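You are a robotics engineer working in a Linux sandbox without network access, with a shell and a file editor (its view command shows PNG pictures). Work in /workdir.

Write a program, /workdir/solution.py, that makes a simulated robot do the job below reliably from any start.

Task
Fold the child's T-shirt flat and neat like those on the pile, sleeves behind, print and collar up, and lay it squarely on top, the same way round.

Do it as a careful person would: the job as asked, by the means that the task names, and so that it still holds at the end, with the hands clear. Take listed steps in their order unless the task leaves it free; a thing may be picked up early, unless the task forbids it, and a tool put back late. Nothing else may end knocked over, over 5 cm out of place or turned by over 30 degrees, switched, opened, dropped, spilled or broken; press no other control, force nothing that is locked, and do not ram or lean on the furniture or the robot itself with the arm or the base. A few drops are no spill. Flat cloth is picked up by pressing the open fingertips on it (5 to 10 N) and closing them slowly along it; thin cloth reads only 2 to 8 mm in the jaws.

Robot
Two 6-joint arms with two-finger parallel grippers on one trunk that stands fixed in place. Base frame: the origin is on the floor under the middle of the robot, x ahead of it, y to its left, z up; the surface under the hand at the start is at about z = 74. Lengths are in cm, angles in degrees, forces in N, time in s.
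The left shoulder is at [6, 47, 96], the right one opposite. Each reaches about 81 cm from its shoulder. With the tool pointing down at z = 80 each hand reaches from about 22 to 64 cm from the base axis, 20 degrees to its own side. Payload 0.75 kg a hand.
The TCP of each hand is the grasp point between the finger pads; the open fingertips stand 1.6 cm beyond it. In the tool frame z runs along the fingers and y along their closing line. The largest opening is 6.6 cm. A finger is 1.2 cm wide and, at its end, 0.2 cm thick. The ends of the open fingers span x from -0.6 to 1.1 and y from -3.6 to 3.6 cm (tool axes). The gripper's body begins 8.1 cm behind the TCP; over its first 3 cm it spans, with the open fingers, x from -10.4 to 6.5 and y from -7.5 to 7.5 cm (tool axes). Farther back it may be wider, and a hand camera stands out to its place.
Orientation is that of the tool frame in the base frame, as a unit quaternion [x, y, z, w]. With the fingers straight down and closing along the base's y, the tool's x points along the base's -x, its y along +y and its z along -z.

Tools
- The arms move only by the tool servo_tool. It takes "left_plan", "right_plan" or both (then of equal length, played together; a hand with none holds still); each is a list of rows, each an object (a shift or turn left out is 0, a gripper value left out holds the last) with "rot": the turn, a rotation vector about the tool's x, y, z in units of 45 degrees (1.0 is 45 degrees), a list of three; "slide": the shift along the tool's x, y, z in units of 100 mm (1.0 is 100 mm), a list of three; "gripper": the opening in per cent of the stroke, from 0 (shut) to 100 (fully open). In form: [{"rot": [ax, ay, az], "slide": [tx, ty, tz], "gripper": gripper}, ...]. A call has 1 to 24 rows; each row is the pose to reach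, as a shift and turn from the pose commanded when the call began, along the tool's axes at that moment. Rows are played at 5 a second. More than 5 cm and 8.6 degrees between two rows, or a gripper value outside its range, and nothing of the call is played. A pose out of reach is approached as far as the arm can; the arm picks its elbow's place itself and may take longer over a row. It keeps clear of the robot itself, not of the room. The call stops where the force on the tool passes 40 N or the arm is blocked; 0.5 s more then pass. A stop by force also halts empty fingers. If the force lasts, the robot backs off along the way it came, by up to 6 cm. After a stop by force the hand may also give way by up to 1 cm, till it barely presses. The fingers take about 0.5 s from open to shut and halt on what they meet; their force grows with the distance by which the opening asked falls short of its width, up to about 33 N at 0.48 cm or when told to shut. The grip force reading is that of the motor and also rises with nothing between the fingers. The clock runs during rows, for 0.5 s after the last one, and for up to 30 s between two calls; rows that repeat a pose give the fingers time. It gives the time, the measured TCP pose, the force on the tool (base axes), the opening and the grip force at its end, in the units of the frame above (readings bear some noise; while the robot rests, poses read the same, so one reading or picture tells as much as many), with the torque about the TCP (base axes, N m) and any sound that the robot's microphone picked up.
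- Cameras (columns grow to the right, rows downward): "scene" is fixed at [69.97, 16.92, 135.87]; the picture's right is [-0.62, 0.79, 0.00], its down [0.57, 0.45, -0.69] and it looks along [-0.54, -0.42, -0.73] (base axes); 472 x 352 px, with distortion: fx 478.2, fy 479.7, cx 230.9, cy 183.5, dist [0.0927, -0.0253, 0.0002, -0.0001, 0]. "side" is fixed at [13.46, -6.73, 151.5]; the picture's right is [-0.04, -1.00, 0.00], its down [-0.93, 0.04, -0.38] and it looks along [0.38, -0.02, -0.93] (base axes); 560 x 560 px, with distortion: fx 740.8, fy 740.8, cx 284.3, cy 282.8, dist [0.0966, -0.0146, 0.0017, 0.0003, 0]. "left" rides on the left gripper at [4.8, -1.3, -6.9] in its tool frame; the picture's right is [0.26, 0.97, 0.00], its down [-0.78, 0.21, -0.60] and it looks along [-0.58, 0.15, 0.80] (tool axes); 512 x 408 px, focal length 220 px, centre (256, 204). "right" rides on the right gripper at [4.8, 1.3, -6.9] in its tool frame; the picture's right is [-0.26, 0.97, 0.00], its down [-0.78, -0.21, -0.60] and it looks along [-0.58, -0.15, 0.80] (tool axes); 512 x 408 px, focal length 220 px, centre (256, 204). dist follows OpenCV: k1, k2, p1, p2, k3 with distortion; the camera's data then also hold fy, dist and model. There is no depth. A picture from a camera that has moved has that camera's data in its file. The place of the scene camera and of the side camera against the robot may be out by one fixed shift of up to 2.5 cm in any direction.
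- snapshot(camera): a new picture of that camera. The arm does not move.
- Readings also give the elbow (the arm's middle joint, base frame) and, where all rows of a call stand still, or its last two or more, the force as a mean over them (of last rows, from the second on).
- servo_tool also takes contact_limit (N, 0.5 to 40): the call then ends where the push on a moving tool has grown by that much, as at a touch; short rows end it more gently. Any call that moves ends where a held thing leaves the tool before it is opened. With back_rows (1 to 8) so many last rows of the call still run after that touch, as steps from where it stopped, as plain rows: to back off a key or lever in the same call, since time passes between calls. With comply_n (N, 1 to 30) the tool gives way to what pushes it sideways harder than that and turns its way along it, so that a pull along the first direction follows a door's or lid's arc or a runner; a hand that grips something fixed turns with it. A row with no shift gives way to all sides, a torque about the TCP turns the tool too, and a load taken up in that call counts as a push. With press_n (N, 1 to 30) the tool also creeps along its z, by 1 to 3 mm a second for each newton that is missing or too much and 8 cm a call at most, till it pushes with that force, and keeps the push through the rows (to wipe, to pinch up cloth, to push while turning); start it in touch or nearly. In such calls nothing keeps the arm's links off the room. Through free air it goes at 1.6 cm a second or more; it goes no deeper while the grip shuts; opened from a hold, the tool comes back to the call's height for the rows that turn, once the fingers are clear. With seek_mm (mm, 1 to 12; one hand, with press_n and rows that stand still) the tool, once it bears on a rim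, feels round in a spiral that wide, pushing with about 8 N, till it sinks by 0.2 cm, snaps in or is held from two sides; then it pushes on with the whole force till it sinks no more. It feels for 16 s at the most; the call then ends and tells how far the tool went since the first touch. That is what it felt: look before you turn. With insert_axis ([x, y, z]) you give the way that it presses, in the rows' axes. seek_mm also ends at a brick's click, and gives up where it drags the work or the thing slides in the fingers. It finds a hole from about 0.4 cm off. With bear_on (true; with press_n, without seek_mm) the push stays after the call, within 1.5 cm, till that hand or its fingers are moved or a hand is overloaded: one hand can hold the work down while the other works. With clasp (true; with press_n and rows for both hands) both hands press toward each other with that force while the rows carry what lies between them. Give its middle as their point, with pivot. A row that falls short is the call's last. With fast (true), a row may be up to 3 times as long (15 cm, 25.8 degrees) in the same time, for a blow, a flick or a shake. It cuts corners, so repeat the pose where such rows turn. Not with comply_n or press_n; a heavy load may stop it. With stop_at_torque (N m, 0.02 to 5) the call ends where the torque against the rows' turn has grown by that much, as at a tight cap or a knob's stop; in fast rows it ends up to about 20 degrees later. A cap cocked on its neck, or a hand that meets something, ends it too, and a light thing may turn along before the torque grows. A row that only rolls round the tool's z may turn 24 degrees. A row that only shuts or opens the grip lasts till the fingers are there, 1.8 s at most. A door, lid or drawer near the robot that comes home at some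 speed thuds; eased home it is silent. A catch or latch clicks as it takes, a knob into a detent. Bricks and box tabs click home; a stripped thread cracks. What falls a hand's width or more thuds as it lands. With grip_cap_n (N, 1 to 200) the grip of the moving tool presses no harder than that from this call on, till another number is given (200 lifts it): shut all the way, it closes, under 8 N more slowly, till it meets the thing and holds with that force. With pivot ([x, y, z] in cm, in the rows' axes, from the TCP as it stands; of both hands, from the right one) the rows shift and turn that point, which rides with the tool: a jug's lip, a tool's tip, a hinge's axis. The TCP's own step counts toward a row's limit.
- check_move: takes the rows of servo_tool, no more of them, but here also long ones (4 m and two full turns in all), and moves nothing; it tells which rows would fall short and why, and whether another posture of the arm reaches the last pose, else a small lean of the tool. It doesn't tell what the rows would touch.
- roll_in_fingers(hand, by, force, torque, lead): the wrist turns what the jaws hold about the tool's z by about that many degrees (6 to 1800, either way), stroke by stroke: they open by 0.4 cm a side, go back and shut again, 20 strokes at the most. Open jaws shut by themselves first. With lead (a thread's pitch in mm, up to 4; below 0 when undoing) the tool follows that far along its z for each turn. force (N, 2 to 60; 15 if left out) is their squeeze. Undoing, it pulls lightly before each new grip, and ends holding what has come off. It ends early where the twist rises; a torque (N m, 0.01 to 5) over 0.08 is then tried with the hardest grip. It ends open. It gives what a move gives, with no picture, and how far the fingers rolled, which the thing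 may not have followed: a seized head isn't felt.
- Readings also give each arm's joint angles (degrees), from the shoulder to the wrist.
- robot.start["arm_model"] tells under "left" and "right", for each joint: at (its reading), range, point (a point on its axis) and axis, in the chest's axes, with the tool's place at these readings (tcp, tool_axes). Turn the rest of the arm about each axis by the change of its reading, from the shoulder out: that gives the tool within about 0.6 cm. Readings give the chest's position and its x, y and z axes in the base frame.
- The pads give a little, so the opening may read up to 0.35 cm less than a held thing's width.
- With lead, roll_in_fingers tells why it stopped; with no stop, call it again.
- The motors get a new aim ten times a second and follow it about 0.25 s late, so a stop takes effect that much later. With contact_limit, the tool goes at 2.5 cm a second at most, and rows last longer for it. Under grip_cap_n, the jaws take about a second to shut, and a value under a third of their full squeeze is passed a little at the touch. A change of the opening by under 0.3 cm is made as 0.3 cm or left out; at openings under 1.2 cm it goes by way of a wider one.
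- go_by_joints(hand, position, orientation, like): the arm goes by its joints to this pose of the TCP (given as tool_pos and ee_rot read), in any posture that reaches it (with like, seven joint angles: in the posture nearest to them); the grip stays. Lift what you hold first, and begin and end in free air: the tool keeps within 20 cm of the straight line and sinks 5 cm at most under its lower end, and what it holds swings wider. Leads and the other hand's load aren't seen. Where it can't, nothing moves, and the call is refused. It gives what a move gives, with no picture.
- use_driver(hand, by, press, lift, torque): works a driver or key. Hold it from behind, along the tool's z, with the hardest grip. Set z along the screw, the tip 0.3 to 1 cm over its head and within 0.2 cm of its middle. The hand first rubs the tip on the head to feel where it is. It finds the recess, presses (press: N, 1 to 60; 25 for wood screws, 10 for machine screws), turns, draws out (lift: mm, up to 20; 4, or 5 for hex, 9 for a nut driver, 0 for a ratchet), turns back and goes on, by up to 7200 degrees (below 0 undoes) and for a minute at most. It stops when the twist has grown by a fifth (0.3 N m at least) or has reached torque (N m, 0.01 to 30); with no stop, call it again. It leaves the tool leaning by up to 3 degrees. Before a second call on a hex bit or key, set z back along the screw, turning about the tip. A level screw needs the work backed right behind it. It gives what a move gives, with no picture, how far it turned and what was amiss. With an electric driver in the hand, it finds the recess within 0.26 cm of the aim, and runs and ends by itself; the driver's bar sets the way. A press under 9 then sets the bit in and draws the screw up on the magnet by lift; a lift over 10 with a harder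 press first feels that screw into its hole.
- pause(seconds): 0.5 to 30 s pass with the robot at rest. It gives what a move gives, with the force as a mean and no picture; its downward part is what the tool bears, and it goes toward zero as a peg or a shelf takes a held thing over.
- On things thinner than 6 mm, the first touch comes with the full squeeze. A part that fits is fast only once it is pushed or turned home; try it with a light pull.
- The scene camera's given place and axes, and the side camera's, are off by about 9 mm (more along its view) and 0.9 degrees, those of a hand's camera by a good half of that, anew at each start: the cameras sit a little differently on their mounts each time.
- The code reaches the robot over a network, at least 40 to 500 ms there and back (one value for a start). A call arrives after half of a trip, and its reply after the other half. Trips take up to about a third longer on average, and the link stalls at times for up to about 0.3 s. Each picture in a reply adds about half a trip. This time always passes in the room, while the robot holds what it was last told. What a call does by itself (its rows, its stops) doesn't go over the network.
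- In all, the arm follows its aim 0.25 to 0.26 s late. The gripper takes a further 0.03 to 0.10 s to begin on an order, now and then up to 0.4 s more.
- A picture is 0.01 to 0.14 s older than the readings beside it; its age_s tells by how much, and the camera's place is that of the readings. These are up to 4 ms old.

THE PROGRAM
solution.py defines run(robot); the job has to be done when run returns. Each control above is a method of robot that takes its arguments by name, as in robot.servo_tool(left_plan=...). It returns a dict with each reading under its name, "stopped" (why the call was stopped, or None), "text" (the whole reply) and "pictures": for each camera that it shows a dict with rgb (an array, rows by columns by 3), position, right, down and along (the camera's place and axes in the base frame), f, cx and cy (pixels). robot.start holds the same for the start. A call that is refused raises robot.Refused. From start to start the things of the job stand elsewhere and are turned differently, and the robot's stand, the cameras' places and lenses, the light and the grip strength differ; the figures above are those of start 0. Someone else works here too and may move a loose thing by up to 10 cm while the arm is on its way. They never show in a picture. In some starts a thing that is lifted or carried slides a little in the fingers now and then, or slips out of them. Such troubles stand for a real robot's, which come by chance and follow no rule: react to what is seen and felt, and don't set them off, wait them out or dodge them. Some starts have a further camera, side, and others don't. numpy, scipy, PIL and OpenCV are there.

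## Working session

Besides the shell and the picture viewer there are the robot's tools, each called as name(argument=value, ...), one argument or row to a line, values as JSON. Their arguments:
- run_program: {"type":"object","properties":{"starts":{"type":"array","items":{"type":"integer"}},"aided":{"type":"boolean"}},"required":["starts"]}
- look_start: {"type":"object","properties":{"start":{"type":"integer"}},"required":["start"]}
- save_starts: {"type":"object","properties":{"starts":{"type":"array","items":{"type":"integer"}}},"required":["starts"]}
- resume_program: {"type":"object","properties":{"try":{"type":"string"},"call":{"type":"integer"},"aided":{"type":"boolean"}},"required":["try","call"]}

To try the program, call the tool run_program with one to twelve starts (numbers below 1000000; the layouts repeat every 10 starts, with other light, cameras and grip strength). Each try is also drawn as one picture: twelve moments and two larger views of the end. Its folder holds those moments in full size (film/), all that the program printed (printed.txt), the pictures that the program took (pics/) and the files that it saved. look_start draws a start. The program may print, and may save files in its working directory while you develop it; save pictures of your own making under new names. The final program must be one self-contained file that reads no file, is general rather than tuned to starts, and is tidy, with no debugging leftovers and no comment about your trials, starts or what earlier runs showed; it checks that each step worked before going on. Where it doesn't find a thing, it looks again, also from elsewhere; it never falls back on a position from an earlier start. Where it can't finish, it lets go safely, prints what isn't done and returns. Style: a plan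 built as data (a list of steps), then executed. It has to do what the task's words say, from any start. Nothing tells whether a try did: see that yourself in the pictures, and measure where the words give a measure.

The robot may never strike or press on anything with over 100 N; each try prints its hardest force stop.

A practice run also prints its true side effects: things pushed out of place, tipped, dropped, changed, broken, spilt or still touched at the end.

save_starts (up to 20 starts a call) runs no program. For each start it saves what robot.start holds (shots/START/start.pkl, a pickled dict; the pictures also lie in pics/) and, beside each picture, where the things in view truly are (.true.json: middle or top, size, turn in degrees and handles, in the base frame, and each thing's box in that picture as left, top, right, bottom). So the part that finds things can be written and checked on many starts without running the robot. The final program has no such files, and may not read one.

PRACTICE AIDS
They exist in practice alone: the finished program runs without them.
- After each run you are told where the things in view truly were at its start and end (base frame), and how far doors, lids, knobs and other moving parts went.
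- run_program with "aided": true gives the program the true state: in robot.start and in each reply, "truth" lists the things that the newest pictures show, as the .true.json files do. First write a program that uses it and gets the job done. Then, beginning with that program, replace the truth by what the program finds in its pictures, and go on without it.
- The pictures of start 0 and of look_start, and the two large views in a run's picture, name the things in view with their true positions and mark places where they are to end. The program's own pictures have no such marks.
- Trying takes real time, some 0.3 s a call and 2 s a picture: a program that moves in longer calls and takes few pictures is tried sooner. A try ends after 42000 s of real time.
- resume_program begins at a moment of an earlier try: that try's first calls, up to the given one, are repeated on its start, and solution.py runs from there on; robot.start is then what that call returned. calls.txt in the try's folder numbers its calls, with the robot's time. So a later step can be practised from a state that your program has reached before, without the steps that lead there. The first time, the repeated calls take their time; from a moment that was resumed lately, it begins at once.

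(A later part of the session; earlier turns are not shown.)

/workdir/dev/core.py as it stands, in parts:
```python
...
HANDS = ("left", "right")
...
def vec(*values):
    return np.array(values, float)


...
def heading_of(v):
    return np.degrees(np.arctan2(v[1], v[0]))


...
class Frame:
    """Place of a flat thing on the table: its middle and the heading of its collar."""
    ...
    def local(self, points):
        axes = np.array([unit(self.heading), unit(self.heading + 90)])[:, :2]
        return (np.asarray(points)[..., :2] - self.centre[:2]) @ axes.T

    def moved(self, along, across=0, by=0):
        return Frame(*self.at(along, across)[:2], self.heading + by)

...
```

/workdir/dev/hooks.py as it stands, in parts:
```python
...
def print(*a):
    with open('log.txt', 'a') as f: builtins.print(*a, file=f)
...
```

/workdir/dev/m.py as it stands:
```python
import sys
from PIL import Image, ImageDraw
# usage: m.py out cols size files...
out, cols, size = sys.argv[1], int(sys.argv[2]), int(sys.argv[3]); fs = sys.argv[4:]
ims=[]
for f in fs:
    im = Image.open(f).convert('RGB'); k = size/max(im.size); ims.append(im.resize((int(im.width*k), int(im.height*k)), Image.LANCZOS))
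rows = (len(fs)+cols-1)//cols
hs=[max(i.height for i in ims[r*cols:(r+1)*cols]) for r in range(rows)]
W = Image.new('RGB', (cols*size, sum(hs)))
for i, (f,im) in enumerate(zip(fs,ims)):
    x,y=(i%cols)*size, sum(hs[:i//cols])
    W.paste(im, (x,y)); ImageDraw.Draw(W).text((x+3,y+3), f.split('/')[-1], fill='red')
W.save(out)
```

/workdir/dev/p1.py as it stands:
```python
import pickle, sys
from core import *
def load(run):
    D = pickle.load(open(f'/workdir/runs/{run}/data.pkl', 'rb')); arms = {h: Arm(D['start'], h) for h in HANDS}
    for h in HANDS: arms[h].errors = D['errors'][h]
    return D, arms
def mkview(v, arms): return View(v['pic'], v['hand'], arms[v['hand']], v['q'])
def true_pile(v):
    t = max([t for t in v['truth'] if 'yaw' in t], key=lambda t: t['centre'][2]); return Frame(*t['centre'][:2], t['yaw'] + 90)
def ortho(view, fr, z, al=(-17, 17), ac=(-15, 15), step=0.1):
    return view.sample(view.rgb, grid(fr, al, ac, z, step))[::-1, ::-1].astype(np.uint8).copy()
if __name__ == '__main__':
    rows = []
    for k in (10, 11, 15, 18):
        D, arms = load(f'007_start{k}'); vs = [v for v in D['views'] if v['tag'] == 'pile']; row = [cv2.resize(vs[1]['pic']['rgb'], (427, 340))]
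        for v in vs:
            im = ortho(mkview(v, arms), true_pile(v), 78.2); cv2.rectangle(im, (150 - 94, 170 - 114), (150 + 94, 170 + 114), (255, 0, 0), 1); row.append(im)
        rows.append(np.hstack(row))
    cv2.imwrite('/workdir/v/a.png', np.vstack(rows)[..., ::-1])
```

View /workdir/v/a.png

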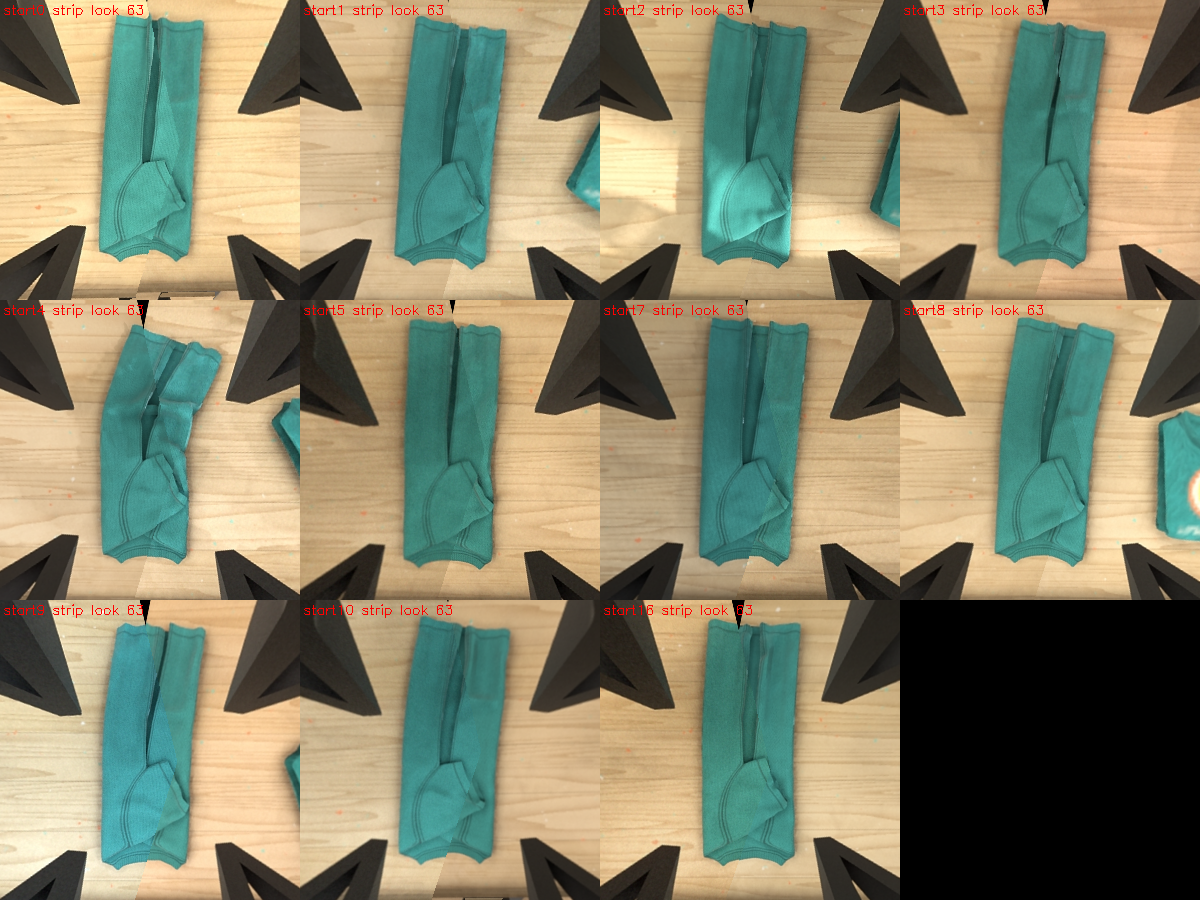

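View /workdir/v/b.png

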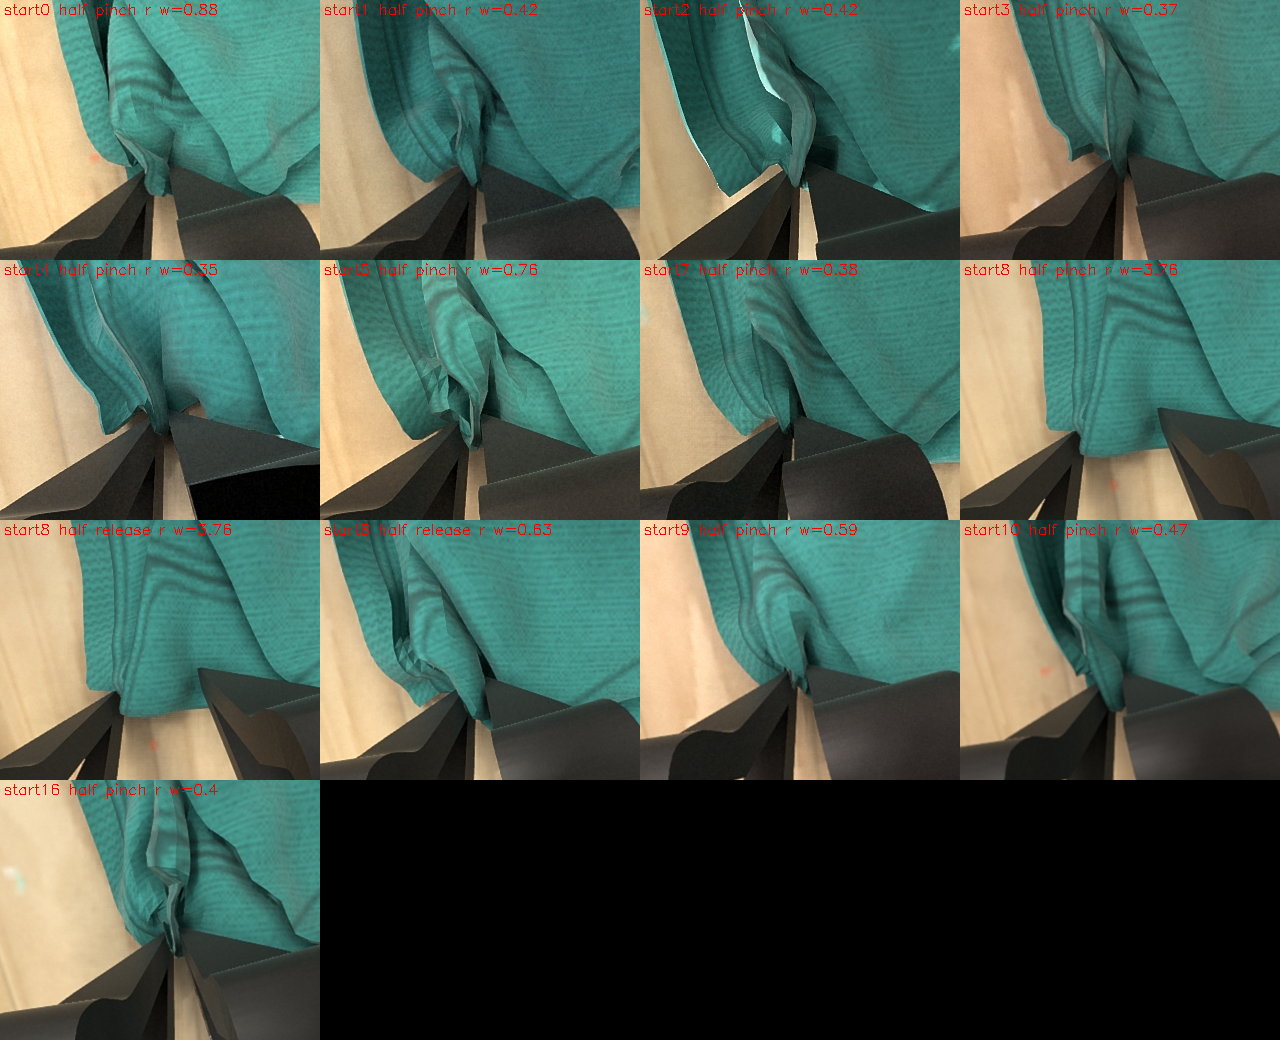

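```bash
cd /workdir/dev; cat > t3.py <<'E'
import sys
from p1 import *
np.set_printoptions(precision=1, suppress=True, linewidth=220, sign=' ')
def pts(v):
    t = [t for t in v['truth'] if 'own_corners' in t]
    return np.vstack([t[0]['own_corners'], t[0]['neck']]) if t else None
for step, prev, s in (('near', 'turned look', 1), ('far', 'dragged look', -1)):
    print(step, 'columns: across of [held hem, held cuff | other hem, other cuff, neck] change at pinch / before release / after; then final half widths (hem, cuff)')
    for run in sys.argv[1:]:
        D, arms = load(run); get = lambda tag: next((pts(v) for v in D['views'][::-1] if v['tag'] == tag and pts(v) is not None), None)
        a = get(prev); seq = [get(f'{step} {t}') for t in ('pinch', 'release', 'look')]
        if a is None or any(x is None for x in seq): continue
        idx = [1, 2, 0, 3, 4] if s > 0 else [0, 3, 1, 2, 4]
        def frame(p):
            if s > 0: # from the far corners
                h = heading_of(p[3] - p[0]) - heading_of(vec(33.9, -25.8 + 16.65)); f = Frame(*p[0][:2], h).moved(22.5, 16.65)
            return f
        if s > 0: F = frame(a)
        else:
            h = heading_of(a[3] - a[0]) - heading_of(vec(33.9, -25.8 + 16.65)); F = Frame(*a[0][:2], h).moved(22.5, 16.65)
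        A = F.local(a)[idx, 1] * s; out = [F.local(x)[idx, 1] * s for x in seq]
        body = (out[2] - A)[[2, 4]]
        print(run[4:].ljust(8), *[f"{o[:2]} {(o - A)[2:]} |" for o in out], 'half', np.array([(16.65 + out[2][0] - body[0]) / 2, (25.8 + out[2][1] - body[1]) / 2]))
E
python3 t3.py $(for k in 0 1 2 3 4 5 7 8 9 10 16; do echo 009_start$k; done); cat ../runs/009_start6/log.txt | tail -12 | cut -c1-420; grep -A3 -B1 STOP ../runs/009_start8/log.txt | cut -c1-420
```

```text
near columns: across of [held hem, held cuff | other hem, other cuff, neck] change at pinch / before release / after; then final half widths (hem, cuff)
start0   [ 12.9  20.9] [ 0.8  0.2  0.3] | [ 4.  -3.6] [ 0.4  0.4  0.6] | [-0.4 -8.9] [ 0.4  0.4  0.6] | half [ 7.9  8.1]
start1   [ 13.3  21.5] [ 0.8  0.6  0.6] | [ 4.6 -3.2] [ 0.6  0.6  0.7] | [ 2.2 -8.2] [ 0.6  0.6  0.7] | half [ 9.1  8.4]
start2   [ 13.3  21.6] [ 0.9  0.8  1. ] | [ 4.6 -3. ] [ 0.7  0.9  1.1] | [ 2.3 -8.2] [ 0.7  0.9  1.1] | half [ 9.1  8.3]
start3   [ 13.6  22.1] [ 1.   0.5  0.6] | [ 4.4 -2.8] [ 0.9  0.5  0.6] | [ 1.8 -7.8] [ 0.9  0.5  0.6] | half [ 8.7  8.7]
start4   [ 13.   21.1] [ 0.6  0.7  0.9] | [ 4.7 -2.8] [ 0.2  0.8  1. ] | [ 3.5 -8.3] [ 0.2  0.8  1. ] | half [ 10.    8.2]
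start5   [ 13.2  21.8] [ 1.   0.4  0.5] | [ 4.7 -2.8] [ 0.5  0.6  0.4] | [ 1.3 -9. ] [ 0.5  0.6  0.4] | half [ 8.7  8.2]
start7   [ 13.5  21.4] [ 1.   0.9  0.9] | [ 4.9 -3.2] [ 0.6  1.   1.2] | [ 2.2 -7.7] [ 0.6  1.   1.2] | half [ 9.1  8.5]
start8   [ 13.5  21.6] [ 0.9  1.1  1.3] | [ 4.8 -3.1] [ 0.5  1.2  1.4] | [ 2.7 -7.9] [ 0.5  1.2  1.4] | half [ 9.4  8.2]
start9   [ 13.5  21. ] [ 0.6  0.9  1.3] | [ 5.2 -3.6] [ 0.4  0.9  1.4] | [ 2.3 -7.8] [ 0.4  0.9  1.4] | half [ 9.2  8.3]
start10  [ 12.9  20.9] [ 0.9  0.3  0.3] | [ 4.2 -3.9] [ 0.9  0.3  0.4] | [-0.1 -9.5] [ 0.9  0.3  0.3] | half [ 7.8  8. ]
start16  [ 13.7  22. ] [ 0.9  0.7  0.9] | [ 3.9 -4.2] [ 0.6  0.8  1. ] | [ 1.7 -7.6] [ 0.6  0.8  1. ] | half [ 8.9  8.6]
far columns: across of [held hem, held cuff | other hem, other cuff, neck] change at pinch / before release / after; then final half widths (hem, cuff)
start0   [ 14.1  24.2] [ 1.4  1.3  1.2] | [ 5.7 -0.7] [ 1.2 -0.1  1.3] | [ 3.  -4.2] [ 0.5 -0.3  1.3] | half [  9.6  10.1]
start1   [ 13.6  23.5] [ 1.8  0.9  1.1] | [ 5.1 -1.2] [ 1.8 -0.   1.1] | [ 0.8 -5.5] [ 0.7 -0.4  0.9] | half [ 8.4  9.7]
start2   [ 13.8  24. ] [ 1.5  1.   1. ] | [ 4.9 -0.4] [ 1.3 -0.7  1.2] | [ 1.8 -5.7] [ 1.2 -0.7  1.2] | half [ 8.6  9.5]
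start3   [ 14.1  24.5] [ 1.7  1.2  1.4] | [ 4.6 -0.4] [ 1.6 -0.3  1.4] | [ 1.3 -5.2] [ 1.  -0.3  1.4] | half [ 8.5  9.6]
start4   [ 12.9  23.5] [ 1.4  1.   0.9] | [ 4.3 -0.6] [ 1.1 -0.8  1. ] | [ 0.9 -6.8] [ 1.1 -2.2 -0.6] | half [ 8.2  9.8]
start5   [ 13.5  24.3] [ 1.5  0.9  0.9] | [ 4.7 -1. ] [ 0.9 -1.4  1.1] | [ 1.7 -6. ] [ 0.5 -1.4  1. ] | half [ 8.9  9.4]
start7   [ 13.7  24.5] [ 1.1  0.7  0.8] | [ 5.3 -0.1] [ 0.9 -0.1  0.8] | [ 1.9 -5.5] [-0.2 -0.1  0.9] | half [ 9.4  9.7]
start8   [ 13.8  23.8] [ 1.7  0.9  0.9] | [ 5.4 -0.5] [ 1.6 -0.5  1. ] | [ 1.2 -5.3] [ 1.  -0.6  0.9] | half [ 8.4  9.8]
start9   [ 12.9  23.7] [ 1.9  1.1  1.1] | [ 4.9 -0.5] [ 1.9 -1.6  1.1] | [-0.3 -5.6] [ 0.7 -1.7  1.1] | half [ 7.8  9.6]
start10  [ 14.   24.4] [ 1.   1.   1.2] | [ 5.6 -0.5] [ 1.  -0.2  1.3] | [ 2.6 -3.9] [ 0.3 -0.2  1.3] | half [  9.5  10.3]
start16  [ 14.5  24.1] [ 1.6  1.   1.1] | [ 4.3 -1.9] [ 1.4  0.7  1.2] | [ 0.4 -4.9] [-0.1  0.8  1.3] | half [ 8.6  9.8]
RELEASE near release TRUE corners [[55.5, -15.9], [37.4, -8.5], [54.8, 22.1], [73.9, 14.6]] neck [52.4, 30.5, 74.2] top 77.3 open 0.72
[40] near release t=59.9 real=138 | l p=[58.2 18. 80.7] e=[-0.2 0.4 -2.2] re=[1. 2.4 0.1] F=[4.0, -1.1, -6.6] w=2.96 g=0.1 | r p=[42.8 -9.2 81.3] e=[-0.2 -0.3 -1.6] re=[-1.2 1.5 0.3] F=[1.0, 1.6, -6.7] w=3.02 g=0.2
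[41] near look t=62.9 real=8 | l p=[47.5 23. 98.6] e=[ 0.2 -0. -0.9] re=[0.3 1.4 0.3] F=[17.5, -10.0, 2.4] w=6.58 g=0.1 | r p=[36.7 -5.2 99.1] e=[-0.1 -0.2 -1. ] re=[-1. 1.2 0.4] F=[1.6, 0.7, -4.8] w=6.61 g=0.1
FIT near look guess (49.4, 10.4) heading 72.5 -> (46.4, 10.7) heading 71.8 [5.29 7.  ] n 217 share 0.99 out [-0.59  0.3 ] TRUE corners [[55.5, -15.9], [42.1, -10.6], [57.7, 20.7], [73.9, 14.6]] neck [52.4, 30.5, 74.2] top 76.8 open 0.72
[44] dragged slide t=65.4 real=5 | l p=[44.5 25.4 80.5] e=[-0.4 -0. 0.5] re=[-0.2 0.5 0.3] F=[1.3, -1.6, 3.8] w=0.0 g=19.7 | r p=[35.5 -5.4 80.6] e=[-0.4 -0. 0.6] re=[-0.1 0.3 0.4] F=[-2.2, -3.6, 2.7] w=0.0 g=20.7
[45] dragged slide t=66.5 real=3 | l p=[44.7 25.3 76.4] e=[-0.2 -0. 0.4] re=[-0.1 0.3 0.2] F=[2.2, -1.3, 4.2] w=0.0 g=19.6 | r p=[35.6 -5.2 76.9] e=[-0.2 0.2 0.9] re=[0.3 0. 0.4] F=[1.9, 1.1, 3.5] w=0.0 g=20.1
[46] dragged slide t=67.6 real=24 | l p=[44.6 25.4 74.4] e=[-0.3 -0. 0.1] re=[ 0.1 0.6 -0.1] F=[-9.0, 4.7, 11.5] w=0.0 g=19.5 | r p=[35.7 -5.2 74.4] e=[-0.1 0.2 0.1] re=[0.3 0. 0.4] F=[-2.3, -1.4, 5.3] w=0.0 g=20.0
[47] dragged slide t=71.4 real=155 press | l p=[27.1 27.1 74. ] e=[ 1.6 0.1 -0.3] re=[-0.8 -1. 1. ] F=[14.0, -2.2, 5.0] w=0.0 g=19.8 | r p=[27.8 -5.9 74.3] e=[1.2 0.1 0. ] re=[ 1. -0.8 -0.5] F=[7.8, 7.7, 8.4] w=0.0 g=20.2
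[48] dragged slide t=73.0 real=41 | l p=[25.3 33.8 83. ] e=[-0.2 -0.2 -0.3] re=[-0. 0.3 0. ] F=[7.6, -4.5, -2.8] w=0.0 g=19.6 | r p=[ 26.3 -13. 82.9] e=[-0.2 -0. -0.4] re=[-0.4 0.5 0.5] F=[6.3, 10.4, -3.8] w=0.0 g=20.5
[49] dragged look t=74.7 real=5 | l p=[29.3 25.5 99. ] e=[-0.4 0.5 -0.5] re=[ 0.2 0.7 -0. ] F=[-5.9, 5.7, -3.9] w=6.58 g=0.1 | r p=[28.7 -2.5 99.6] e=[-0.4 -0.3 -0. ] re=[-0.2 0.5 0.6] F=[-5.9, -12.4, -3.4] w=6.61 g=0.0
FIT dragged look guess (31.5, 13.0) heading 90.0 -> (41.1, 8.1) heading 63.6 [5.76 6.8 ] n 201 share 1.0 out [-0.53  0.22] TRUE corners [[46.6, -19.7], [33.0, -12.6], [53.3, 16.9], [69.0, 7.9]] neck [50.0, 26.7, 74.2] top 76.8 open 0.74
GIVE UP the left arm cannot reach [63.  8. 82.]
[67] half pinch t=104.0 real=21 | l p=[31.1 10.2 74.4] e=[ 0.1 0.1 -0.1] re=[ 0.2 -0.6 -0.1] F=[2.1, -2.9, 3.1] w=5.9 g=0.0 | r p=[29.5 -5.5 74.5] e=[-0.5 -0.3 -0. ] re=[ 0.1 -0. 0.4] F=[-5.2, -8.6, 10.9] w=5.92 g=0.5
[68] half pinch t=105.6 real=62 STOP=stopped in row 5 (left hand): the force on the tool passed its limit at 40 N (the readings are from after the stop); the commanded pose is now the measured one press | l p=[30.8 10.1 74.3] e=[-3.7 0.8 -0. ] re=[ 0.3 -0.6 -0.9] F=[-1.0, 0.6, -0.1] w=4.3 g=0.0 | r p=[30.2 -5.3 74.5] e=[-3.3 -0.4 0.2] re=[ 0.5 -0.5 0.3] F=[7.3, 8.1, 0.3] w=3.76 g=1.3
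TEXT time_s: 105.6 / left_tool_pos: [30.85, 10.88, 75.88] / left_ee_rot: [-0.661, 0.747, -0.063, -0.042] / left_force: [-1.0, 0.6, -0.1] / left_torque: [-0.08, -0.18, -0.09] / left_grip_width: 4.3 / left_grasp_force: 0.0 / left_joint angles: [53.6, 32.7, 0.0, 105.7, 7.4, 34.0, 130.7] / left_elbow: [18.58, 29.91, 118.0] / right_tool_pos: [29.91, -5.74, 75.8] / right_ee_rot: [0.665, 0.726, 0.144, -0.104] / right_force:
PINCH half pinch False {'left': (4.3, 'tilt', -4.4), 'right': (3.76, 'tilt', 4.3)}
RELEASE half release TRUE corners [[68.9, -1.4], [69.0, -4.9], [37.4, 7.9], [35.6, -5.6]] neck [27.7, 1.1, 74.2] top 76.3 open 0.48
```

```bash
cd /workdir; sed -n '/turned look/,/near release/p' runs/009_start6/log.txt | cut -c1-400 | head -40; echo; sed -n '/turned look/,/far pinch/p' runs/009_start16/log.txt | cut -c1-300 | grep -E "pinch|dragged"; grep -h STOP runs/00[5-9]*/log.txt | cut -c1-330
```

```text
[18] turned look t=33.2 real=8 | l p=[38.9 25.6 99.1] e=[ 0.2 -0.1 -0.4] re=[-0.5 0.6 0.2] F=[-6.2, 3.8, -4.5] w=6.58 g=0.0 | r p=[ 34.4 -4.1 100. ] e=[-0.1 -0.4 0. ] re=[-1.6 0.1 0.3] F=[-2.4, -2.9, -4.1] w=6.55 g=0.1
FIT turned look guess (49.0, 11.0) heading 75.0 -> (49.4, 10.4) heading 72.5 [] n 228 share 0.78 out [-0.7   0.28] TRUE corners [[58.2, -16.1], [26.7, -5.8], [28.8, 29.4], [76.6, 14.3]] neck [55.2, 30.3, 74.2] top 74.7 open 1.0
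[21] near pinch t=37.2 real=10 | l p=[29.9 26.2 80.5] e=[ 0.5 -0.6 0.4] re=[-0.9 -0.5 -0.1] F=[0.6, -0.1, 4.1] w=5.39 g=0.1 | r p=[28.2 -4.6 81.4] e=[ 0.2 -0.2 1.3] re=[ 0.1 -0.4 -0.6] F=[0.3, 1.1, 4.4] w=5.57 g=0.1
[22] near pinch t=38.3 real=4 | l p=[29.9 26.2 76.6] e=[ 0.5 -0.6 0.5] re=[-1. -0.4 -0.1] F=[1.9, -2.1, 4.4] w=5.39 g=0.0 | r p=[28.1 -4.6 77.4] e=[ 0.1 -0.2 1.3] re=[ 0.1 -0.5 -0.1] F=[0.5, 1.1, 3.3] w=5.57 g=0.0
[23] near pinch t=39.5 real=21 | l p=[29.4 26.6 74.4] e=[-0.1 -0.2 -0. ] re=[-1.1 -0.4 -0.1] F=[2.0, -1.6, 4.4] w=5.39 g=0.0 | r p=[28.1 -4.6 74.3] e=[ 0.1 -0.2 -0.1] re=[-0.1 -0.3 -0.3] F=[-1.6, -4.5, 3.7] w=5.57 g=0.0
[24] near pinch t=41.1 real=114 STOP=stopped in row 5 (left hand): the force on the tool passed its limit at 51 N (the readings are from after the stop); the commanded pose is now the measured one press | l p=[29.1 26.6 74.1] e=[-3.6 -0. -0.2] re=[-0.7 -0.3 -0.9] F=[-2.1, 2.5, 2.3] w=4.12 g=0.6 | r p=[28. -4.3 74.2] e=[-3.2 1.1 -0.2] re=[-0.2 -0.7 0.5] F=[1.9, 2.7, 1.1] w=3.45 g=0.1
TEXT time_s: 41.1 / left_tool_pos: [28.88, 26.98, 75.66] / left_ee_rot: [-0.704, 0.71, -0.009, 0.005] / left_force: [-2.1, 2.5, 2.3] / left_torque: [-0.15, -0.33, -0.11] / left_grip_width: 4.12 / left_grasp_force: 0.6 / left_joint angles: [41.5, 20.1, 0.0, 131.8, -1.0, 27.1, 131.8] / left_elbow: [17.91, 36.5, 122.1] / right_tool_pos: [27.96, -4.45, 75.81] / right_ee_rot: [-0.598, 0.801, -0.026, 0.
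PINCH near pinch False {'left': (4.12, 'tilt', -2.3), 'right': (3.45, 'tilt', -2.7)}
RELEASE near release TRUE corners [[56.7, -16.0], [26.0, -5.1], [28.0, 29.4], [75.5, 14.5]] neck [54.0, 30.2, 74.2] top 75.0 open 1.0

[21] near pinch t=34.8 real=10 | l p=[29.6 26.1 80.3] e=[ 0.5 -0.6 0.3] re=[-1. -0.1 0.3] F=[3.2, -2.4, 2.8] w=4.8 g=0.0 | r p=[27.8 -4.6 81.7] e=[-0.1 -0.2 1.7] re=[ 0.1 -0.6 -0.6] F=[1.4, 0.3, 4.8] w=4.8 g=0.0
[22] near pinch t=35.7 real=3 | l p=[29.7 26. 76.5] e=[ 0.6 -0.7 0.4] re=[-1.3 -0.3 0.2] F=[2.5, -0.8, 3.7] w=4.8 g=0.0 | r p=[27.7 -4.6 77.8] e=[-0.1 -0.2 1.7] re=[ 0. -0.5 -0.1] F=[-0.3, 1.0, 4.3] w=4.8 g=0.0
[23] near pinch t=36.7 real=20 | l p=[29. 26.7 74.3] e=[-0. -0. -0.1] re=[-0.9 -0.5 0.2] F=[1.8, -1.6, 5.6] w=4.8 g=0.0 | r p=[27.7 -4.6 74.4] e=[-0.1 -0.2 0. ] re=[-0.2 -0.4 0.1] F=[-4.4, -7.6, 8.7] w=4.8 g=0.3
[24] near pinch t=39.3 real=168 press | l p=[31.5 26.4 74.1] e=[-0.5 -0.2 -0.2] re=[-0.9 -0.3 -0.2] F=[-8.7, 3.7, 11.1] w=0.32 g=7.6 | r p=[30.2 -4.8 74.4] e=[-0.6 0.6 0.1] re=[ 0.4 -0.8 0.7] F=[-7.2, -7.3, 9.8] w=0.34 g=4.7
PINCH near pinch True {'left': (0.32, 'tilt', -2.4), 'right': (0.34, 'tilt', -2.6)}
[35] dragged slide t=51.6 real=6 | l p=[46.7 24.4 80.7] e=[ 0.3 -0.7 0.7] re=[-0.7 -0.5 0.2] F=[2.5, -1.2, 3.8] w=0.0 g=23.6 | r p=[37.6 -6.2 80.9] e=[-0.4 -0.4 0.9] re=[-0.4 -0.3 0.5] F=[-4.1, -4.6, 2.6] w=0.0 g=25.2
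[36] dragged slide t=52.6 real=3 | l p=[46.8 24.4 76.7] e=[ 0.3 -0.7 0.7] re=[-0.7 -0.5 0.1] F=[1.9, -1.4, 4.2] w=0.0 g=23.7 | r p=[37.7 -6. 77.3] e=[-0.3 -0.2 1.3] re=[ 0. -0.6 0.2] F=[0.4, 0.6, 3.4] w=0.0 g=25.1
[37] dragged slide t=53.6 real=33 | l p=[46.5 25.1 74.5] e=[0.1 0.1 0.2] re=[-0.7 -0.5 0.2] F=[2.4, -1.5, 4.7] w=0.0 g=23.4 | r p=[38. -5.7 74.5] e=[-0. 0.1 0.2] re=[ 0. -0.6 0.2] F=[-8.1, -9.3, 11.0] w=0.0 g=25.5
[38] dragged slide t=57.3 real=259 press | l p=[26.4 26.7 74.3] e=[ 1. -0.3 -0. ] re=[-1.7 -1.5 0.6] F=[8.3, -5.8, 10.5] w=0.0 g=23.0 | r p=[28.1 -5.8 74.6] e=[1.6 0.2 0.3] re=[ 1. -1.6 -1.2] F=[7.9, 7.1, 9.4] w=0.0 g=25.4
[39] dragged slide t=58.7 real=75 | l p=[25.9 33.2 83.1] e=[ 0.4 -0.8 -0.2] re=[-0.6 -0.2 0.2] F=[6.7, -5.5, -4.2] w=0.0 g=23.0 | r p=[ 26.4 -13.1 83.1] e=[-0.1 -0.1 -0.2] re=[-0.8 -0.4 -0.2] F=[4.7, 8.9, -4.2] w=0.0 g=25.1
[40] dragged look t=60.3 real=6 | l p=[29.6 25.1 99.2] e=[-0.1 0.1 -0.3] re=[-0.6 -0.1 0.2] F=[-7.0, 6.5, -4.1] w=6.58 g=0.1 | r p=[28.5 -2.6 99.8] e=[-0.5 -0.4 0.2] re=[-0.3 -0.3 0.1] F=[-5.9, -12.5, -3.2] w=6.6 g=0.1
FIT dragged look guess (31.5, 13.0) heading 90.0 -> (32.4, 12.9) heading 91.8 [8.07 7.81] n 173 share 1.0 out [-0.37  0.34] TRUE corners [[50.2, -8.8], [31.6, -9.1], [39.6, 24.3], [57.2, 25.9]] neck [31.6, 33.8, 74.2] top 76.0 open 0.77
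[43] far pinch t=64.3 real=13 | l p=[56.4 23. 79.9] e=[ 0. -0.3 -0.2] re=[-0.5 0.1 -0. ] F=[-19.4, 8.7, 1.2] w=4.78 g=0.1 | r p=[48.8 -7.2 80.4] e=[-0.5 -0.2 0.3] re=[-0.5 -0. -0.2] F=[-14.3, -11.5, 2.3] w=4.76 g=0.2
[19] go real=5 t=46.0 STOP=stopped in row 3 (left hand): the force on the tool passed its limit at 40 N (the readings are from after the stop); the commanded pose is now the measured one
[25] go real=5 t=59.8 STOP=stopped in row 4 (left hand): the arm was blocked (hand on the other arm); the commanded pose is now the measured one
[27] fold1 t=44.6 real=62 STOP=stopped in row 4 (right hand): the held thing left the tool; the commanded pose is now the measured one | l p=[33.1 26.7 81.1] e=[-22.1 6.6 5.6] re=[-0.5 -3.7 27.2] F=[0.6, -0.6, 0.4] w=0.2 g=33.3 | r p=[29.8 -5.5 76.4] e=[-9.4 1.8 0.9] re=[-2.4 -3.3 0.2] F=[-2.3, -4.0, -0.6] w=0.0 g=25.4
[27] fold1 t=38.8 real=67 STOP=stopped in row 6 (right hand): the held thing left the tool; the commanded pose is now the measured one | l p=[35.6 25.3 83.8] e=[-19.4 5.3 8.3] re=[-1.1 -3.2 23.5] F=[-0.7, -0.2, 2.4] w=0.23 g=21.0 | r p=[31.3 -6.4 77.5] e=[-8. 1.3 2. ] re=[-2.7 -2.9 0.3] F=[-2.4, -5.1, 0.1] w=0.0 g=16.6
[68] half t=104.4 real=48 STOP=stopped in row 5 (left hand): the force on the tool passed its limit at 40 N (the readings are from after the stop); the commanded pose is now the measured one press | l p=[28.9 9.2 74.7] e=[-2.4 0.6 0.2] re=[ 0.2 -0.9 -0.1] F=[1.1, 0.1, -0.5] w=4.56 g=0.0 | r p=[28.9 -4.9 74.7] e=[-2.7 -0.6 0.2] r
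[24] fold1 t=43.6 real=61 STOP=stopped in row 6 (left hand): the force on the tool passed its limit at 55 N (the readings are from after the stop); the commanded pose is now the measured one press | l p=[27.4 26.9 74. ] e=[-3.3 -0. -0.4] re=[ 0.5 0.3 -2. ] F=[0.4, 0.2, 3.1] w=2.77 g=0.2 | r p=[27.4 -4.2 74.4] e=[-2.1 0.6 0. ] re
[27] fold1 t=47.4 real=101 STOP=stopped in row 10 (right hand): the held thing left the tool; the commanded pose is now the measured one | l p=[44.4 22.8 85.1] e=[-10.8 2.9 9.6] re=[ 0.1 -1.2 11.4] F=[6.3, -3.1, 1.0] w=0.2 g=31.0 | r p=[34.2 -6.4 79.3] e=[-5.1 1.3 3.8] re=[-0.5 -1.9 0.3] F=[-1.0, -0.4, -0.6] w=0.0 g=22.6
[24] near pinch t=41.1 real=114 STOP=stopped in row 5 (left hand): the force on the tool passed its limit at 51 N (the readings are from after the stop); the commanded pose is now the measured one press | l p=[29.1 26.6 74.1] e=[-3.6 -0. -0.2] re=[-0.7 -0.3 -0.9] F=[-2.1, 2.5, 2.3] w=4.12 g=0.6 | r p=[28. -4.3 74.2] e=[-3.2 1.1 
[68] half pinch t=105.6 real=62 STOP=stopped in row 5 (left hand): the force on the tool passed its limit at 40 N (the readings are from after the stop); the commanded pose is now the measured one press | l p=[30.8 10.1 74.3] e=[-3.7 0.8 -0. ] re=[ 0.3 -0.6 -0.9] F=[-1.0, 0.6, -0.1] w=4.3 g=0.0 | r p=[30.2 -5.3 74.5] e=[-3.3 -0.
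```

```bash
cd /workdir/dev; R=33 N=400 python3 look.py ../v/a.png 3 'look' 009_start6; python3 m.py ../v/b.png 4 300 ../runs/009_start6/film/*.png
```

```text
(no output)
```

View /workdir/v/a.png

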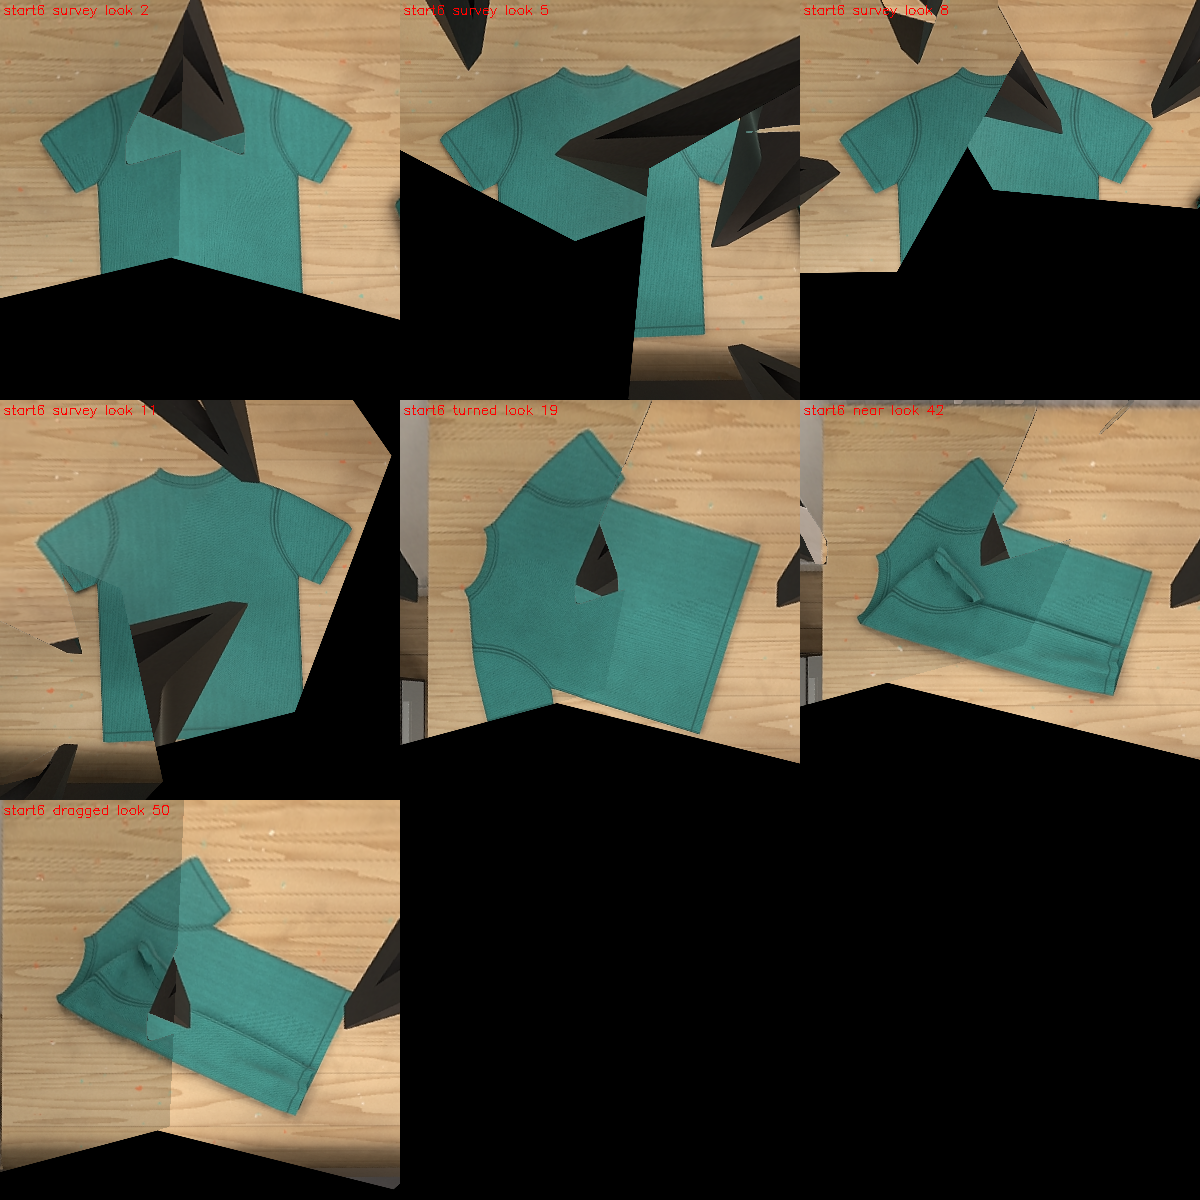

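```bash
cd /workdir/dev; python3 - <<'E'
from p1 import *
ims = []
for k in (0, 1, 3, 9, 10, 16):
    D, arms = load(f'009_start{k}')
    for h in HANDS:
        v = [v for v in D['views'] if v['tag'] == 'half release' and v['hand'] == h][-1]
        im = v['pic']['rgb'][:270, 96:416].copy(); cv2.putText(im, f"{k} {h}", (3, 14), 0, 0.5, (255, 0, 0), 1); ims.append(im)
cv2.imwrite('../v/a.png', np.vstack([np.hstack(ims[i:i + 4]) for i in range(0, 12, 4)])[..., ::-1])
ims = []
for k in (4, 1, 5, 7):
    D, arms = load(f'009_start{k}')
    for v in [v for v in D['views'] if v['tag'] == 'tow carry' and v['hand'] == 'left']:
        im = cv2.resize(v['pic']['rgb'][40:240, 150:420], None, fx=1.45, fy=1.45); cv2.putText(im, f"{k}", (3, 14), 0, 0.5, (255, 0, 0), 1); ims.append(im)
cv2.imwrite('../v/b.png', np.vstack([np.hstack(ims[i:i + 3]) for i in range(0, 12, 3)])[..., ::-1])
E
ls ../runs/009_start4/pics | tail -30 | tr '\n' ' '; grep -E "half (carry|release)" ../runs/009_start{0,1,9}/log.txt | grep '^.*\[[0-9]*\] ' | cut -c18-300
```

```text
125_scene.json 125_scene.png 127_left.json 127_left.png 128_right.json 128_right.png 129_scene.json 129_scene.png 131_right.json 131_right.png 134_right.json 134_right.png 137_right.json 137_right.png 139_right.json 139_right.png 140_left.json 140_left.png 141_scene.json 141_scene.png 142_side.json 142_side.png 149_right.json 149_right.png 151_left.json 151_left.png 152_scene.json 152_scene.png 153_side.json 153_side.png 0/log.txt:[71] half carry t=111.4 real=152 | l p=[25.3 9.7 97.5] e=[-0. 0.2 -0.5] re=[ 0.7 0.5 -0.5] F=[1.9, -2.1, -5.8] w=0.42 g=29.1 | r p=[23.8 -5.8 97.1] e=[-0.8 -0.4 -0.9] re=[-1.5 0.4 0. ] F=[1.0, 1.6, -7.6] w=0.46 g=27.8
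0/log.txt:FIT half carry guess (27.0, 1.9) heading 177.3 -> (25.7, 1.1) heading 176.8 [] n 70 share 0.99 out [-0.2   0.54] TRUE corners [[47.4, 1.4], [46.5, -0.4], [26.5, 8.9], [30.3, -3.2]] neck [22.9, 1.1, 98.3] top 100.4 open 0.27
0/log.txt:[74] half carry t=115.3 real=131 | l p=[44.8 7.2 77.2] e=[-0.4 -0.4 0.8] re=[-0.2 -0.1 -0.3] F=[-12.0, 8.6, 3.2] w=0.42 g=28.6 | r p=[43.7 -7.9 77.1] e=[-0.7 -0.5 0.7] re=[-0.3 -0.2 -0. ] F=[-13.5, -8.9, 3.2] w=0.46 g=27.5
0/log.txt:[75] half carry t=116.3 real=48 | l p=[45.2 7.5 76.4] e=[ 0. -0. 0.] re=[-0.3 0. -0.3] F=[-11.1, 7.6, 4.0] w=0.42 g=28.7 | r p=[44.4 -7.4 76.4] e=[-0. 0. 0.] re=[-0. -0.4 0.1] F=[-14.0, -11.6, 3.8] w=0.46 g=27.6
0/log.txt:[78] half release t=119.2 real=100 | l p=[49.4 7.5 81.9] e=[-0.3 0.2 -1.9] re=[ 0.7 1.6 -0.3] F=[5.9, -5.4, -6.0] w=3.0 g=0.0 | r p=[48.6 -7.8 82.3] e=[-0.2 -0.1 -1.5] re=[-1.1 1. -0.2] F=[15.7, 11.0, -5.5] w=2.95 g=0.0
1/log.txt:[71] half carry t=115.3 real=122 | l p=[25.5 10.7 97.3] e=[-0. 0.1 -0.7] re=[1.2 0. 0. ] F=[0.6, -1.3, -6.4] w=0.34 g=29.5 | r p=[23.7 -5. 97.2] e=[-0.8 -0.7 -0.8] re=[-0.7 0.4 0.1] F=[1.3, 3.2, -6.8] w=0.41 g=30.1
1/log.txt:FIT half carry guess (27.0, 3.0) heading 176.0 -> (25.7, 2.6) heading 175.3 [] n 73 share 0.95 out [-0.35  0.72] TRUE corners [[47.8, 1.6], [47.5, -1.2], [26.9, 9.3], [31.6, 8.7]] neck [22.6, 1.9, 98.8] top 100.9 open 0.28
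1/log.txt:[74] half carry t=119.4 real=122 | l p=[45.2 8.3 77. ] e=[-0.2 -0.2 0.6] re=[ 0.4 -0.4 -0.3] F=[-14.7, 9.6, 2.6] w=0.34 g=29.1 | r p=[43.2 -6.6 77. ] e=[-0.9 -0.2 0.6] re=[ 0.1 -0.2 0.1] F=[-10.4, -8.5, 3.1] w=0.41 g=30.0
1/log.txt:[75] half carry t=120.5 real=44 | l p=[45.3 8.4 76.5] e=[-0.1 -0.1 0.1] re=[ 0.4 -0.1 -0.4] F=[-12.2, 8.6, 4.6] w=0.34 g=29.9 | r p=[44.2 -6.4 76.5] e=[ 0.1 -0. 0.1] re=[ 0.3 -0.1 0. ] F=[-12.0, -7.7, 4.5] w=0.41 g=29.8
1/log.txt:[78] half release t=123.5 real=93 | l p=[49.7 8.3 82.4] e=[-0.1 0.2 -1.4] re=[ 0.7 0.4 -0.2] F=[19.7, -12.3, -4.7] w=3.02 g=0.1 | r p=[48.6 -7. 81.7] e=[-0. -0.2 -2.1] re=[-0.7 1.8 0.1] F=[3.1, 3.2, -6.6] w=2.98 g=0.0
9/log.txt:[71] half carry t=119.1 real=126 | l p=[25.2 9.3 97.4] e=[-0.1 -0.1 -0.6] re=[ 0.9 0.2 -0. ] F=[0.8, -2.3, -6.6] w=0.31 g=31.0 | r p=[24.2 -5.8 97.5] e=[-0.6 -0.3 -0.5] re=[-0.7 0.4 0.3] F=[0.6, 2.6, -6.5] w=0.59 g=19.1
9/log.txt:FIT half carry guess (27.0, 1.9) heading 177.7 -> (25.6, 1.9) heading 178.6 [] n 70 share 0.97 out [-0.49  0.56] TRUE corners [[47.7, 1.3], [48.5, -0.7], [27.5, 6.7], [33.1, 0.4]] neck [22.9, 0.2, 98.4] top 100.7 open 0.27
9/log.txt:[74] half carry t=123.6 real=132 | l p=[44.7 8.5 77. ] e=[-0.2 -0.4 0.6] re=[ 0.1 -0.1 -0.2] F=[-14.8, 8.1, 3.3] w=0.31 g=31.1 | r p=[44. -6. 77.3] e=[-0.5 0.2 0.9] re=[ 0.4 -0.2 -0.1] F=[-10.6, -7.8, 3.6] w=0.51 g=31.6
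9/log.txt:[75] half carry t=124.8 real=56 | l p=[44.7 8.7 76.6] e=[-0.2 -0.2 0.2] re=[-0. 0. -0.7] F=[-7.7, 3.9, 4.3] w=0.31 g=30.9 | r p=[44.5 -5.9 76.5] e=[-0.1 0.2 0.1] re=[ 0.6 -0.2 -0.1] F=[-13.7, -9.8, 4.8] w=0.51 g=30.9
9/log.txt:[78] half release t=128.0 real=106 | l p=[49.1 9. 81.8] e=[-0.3 0.2 -2. ] re=[ 0.8 1.4 -0.2] F=[3.4, -2.3, -6.5] w=3.0 g=0.0 | r p=[48.7 -6.4 81.9] e=[-0.3 -0.2 -1.9] re=[-0.4 1.4 0.2] F=[16.8, 11.3, -6.4] w=2.96 g=0.0
```

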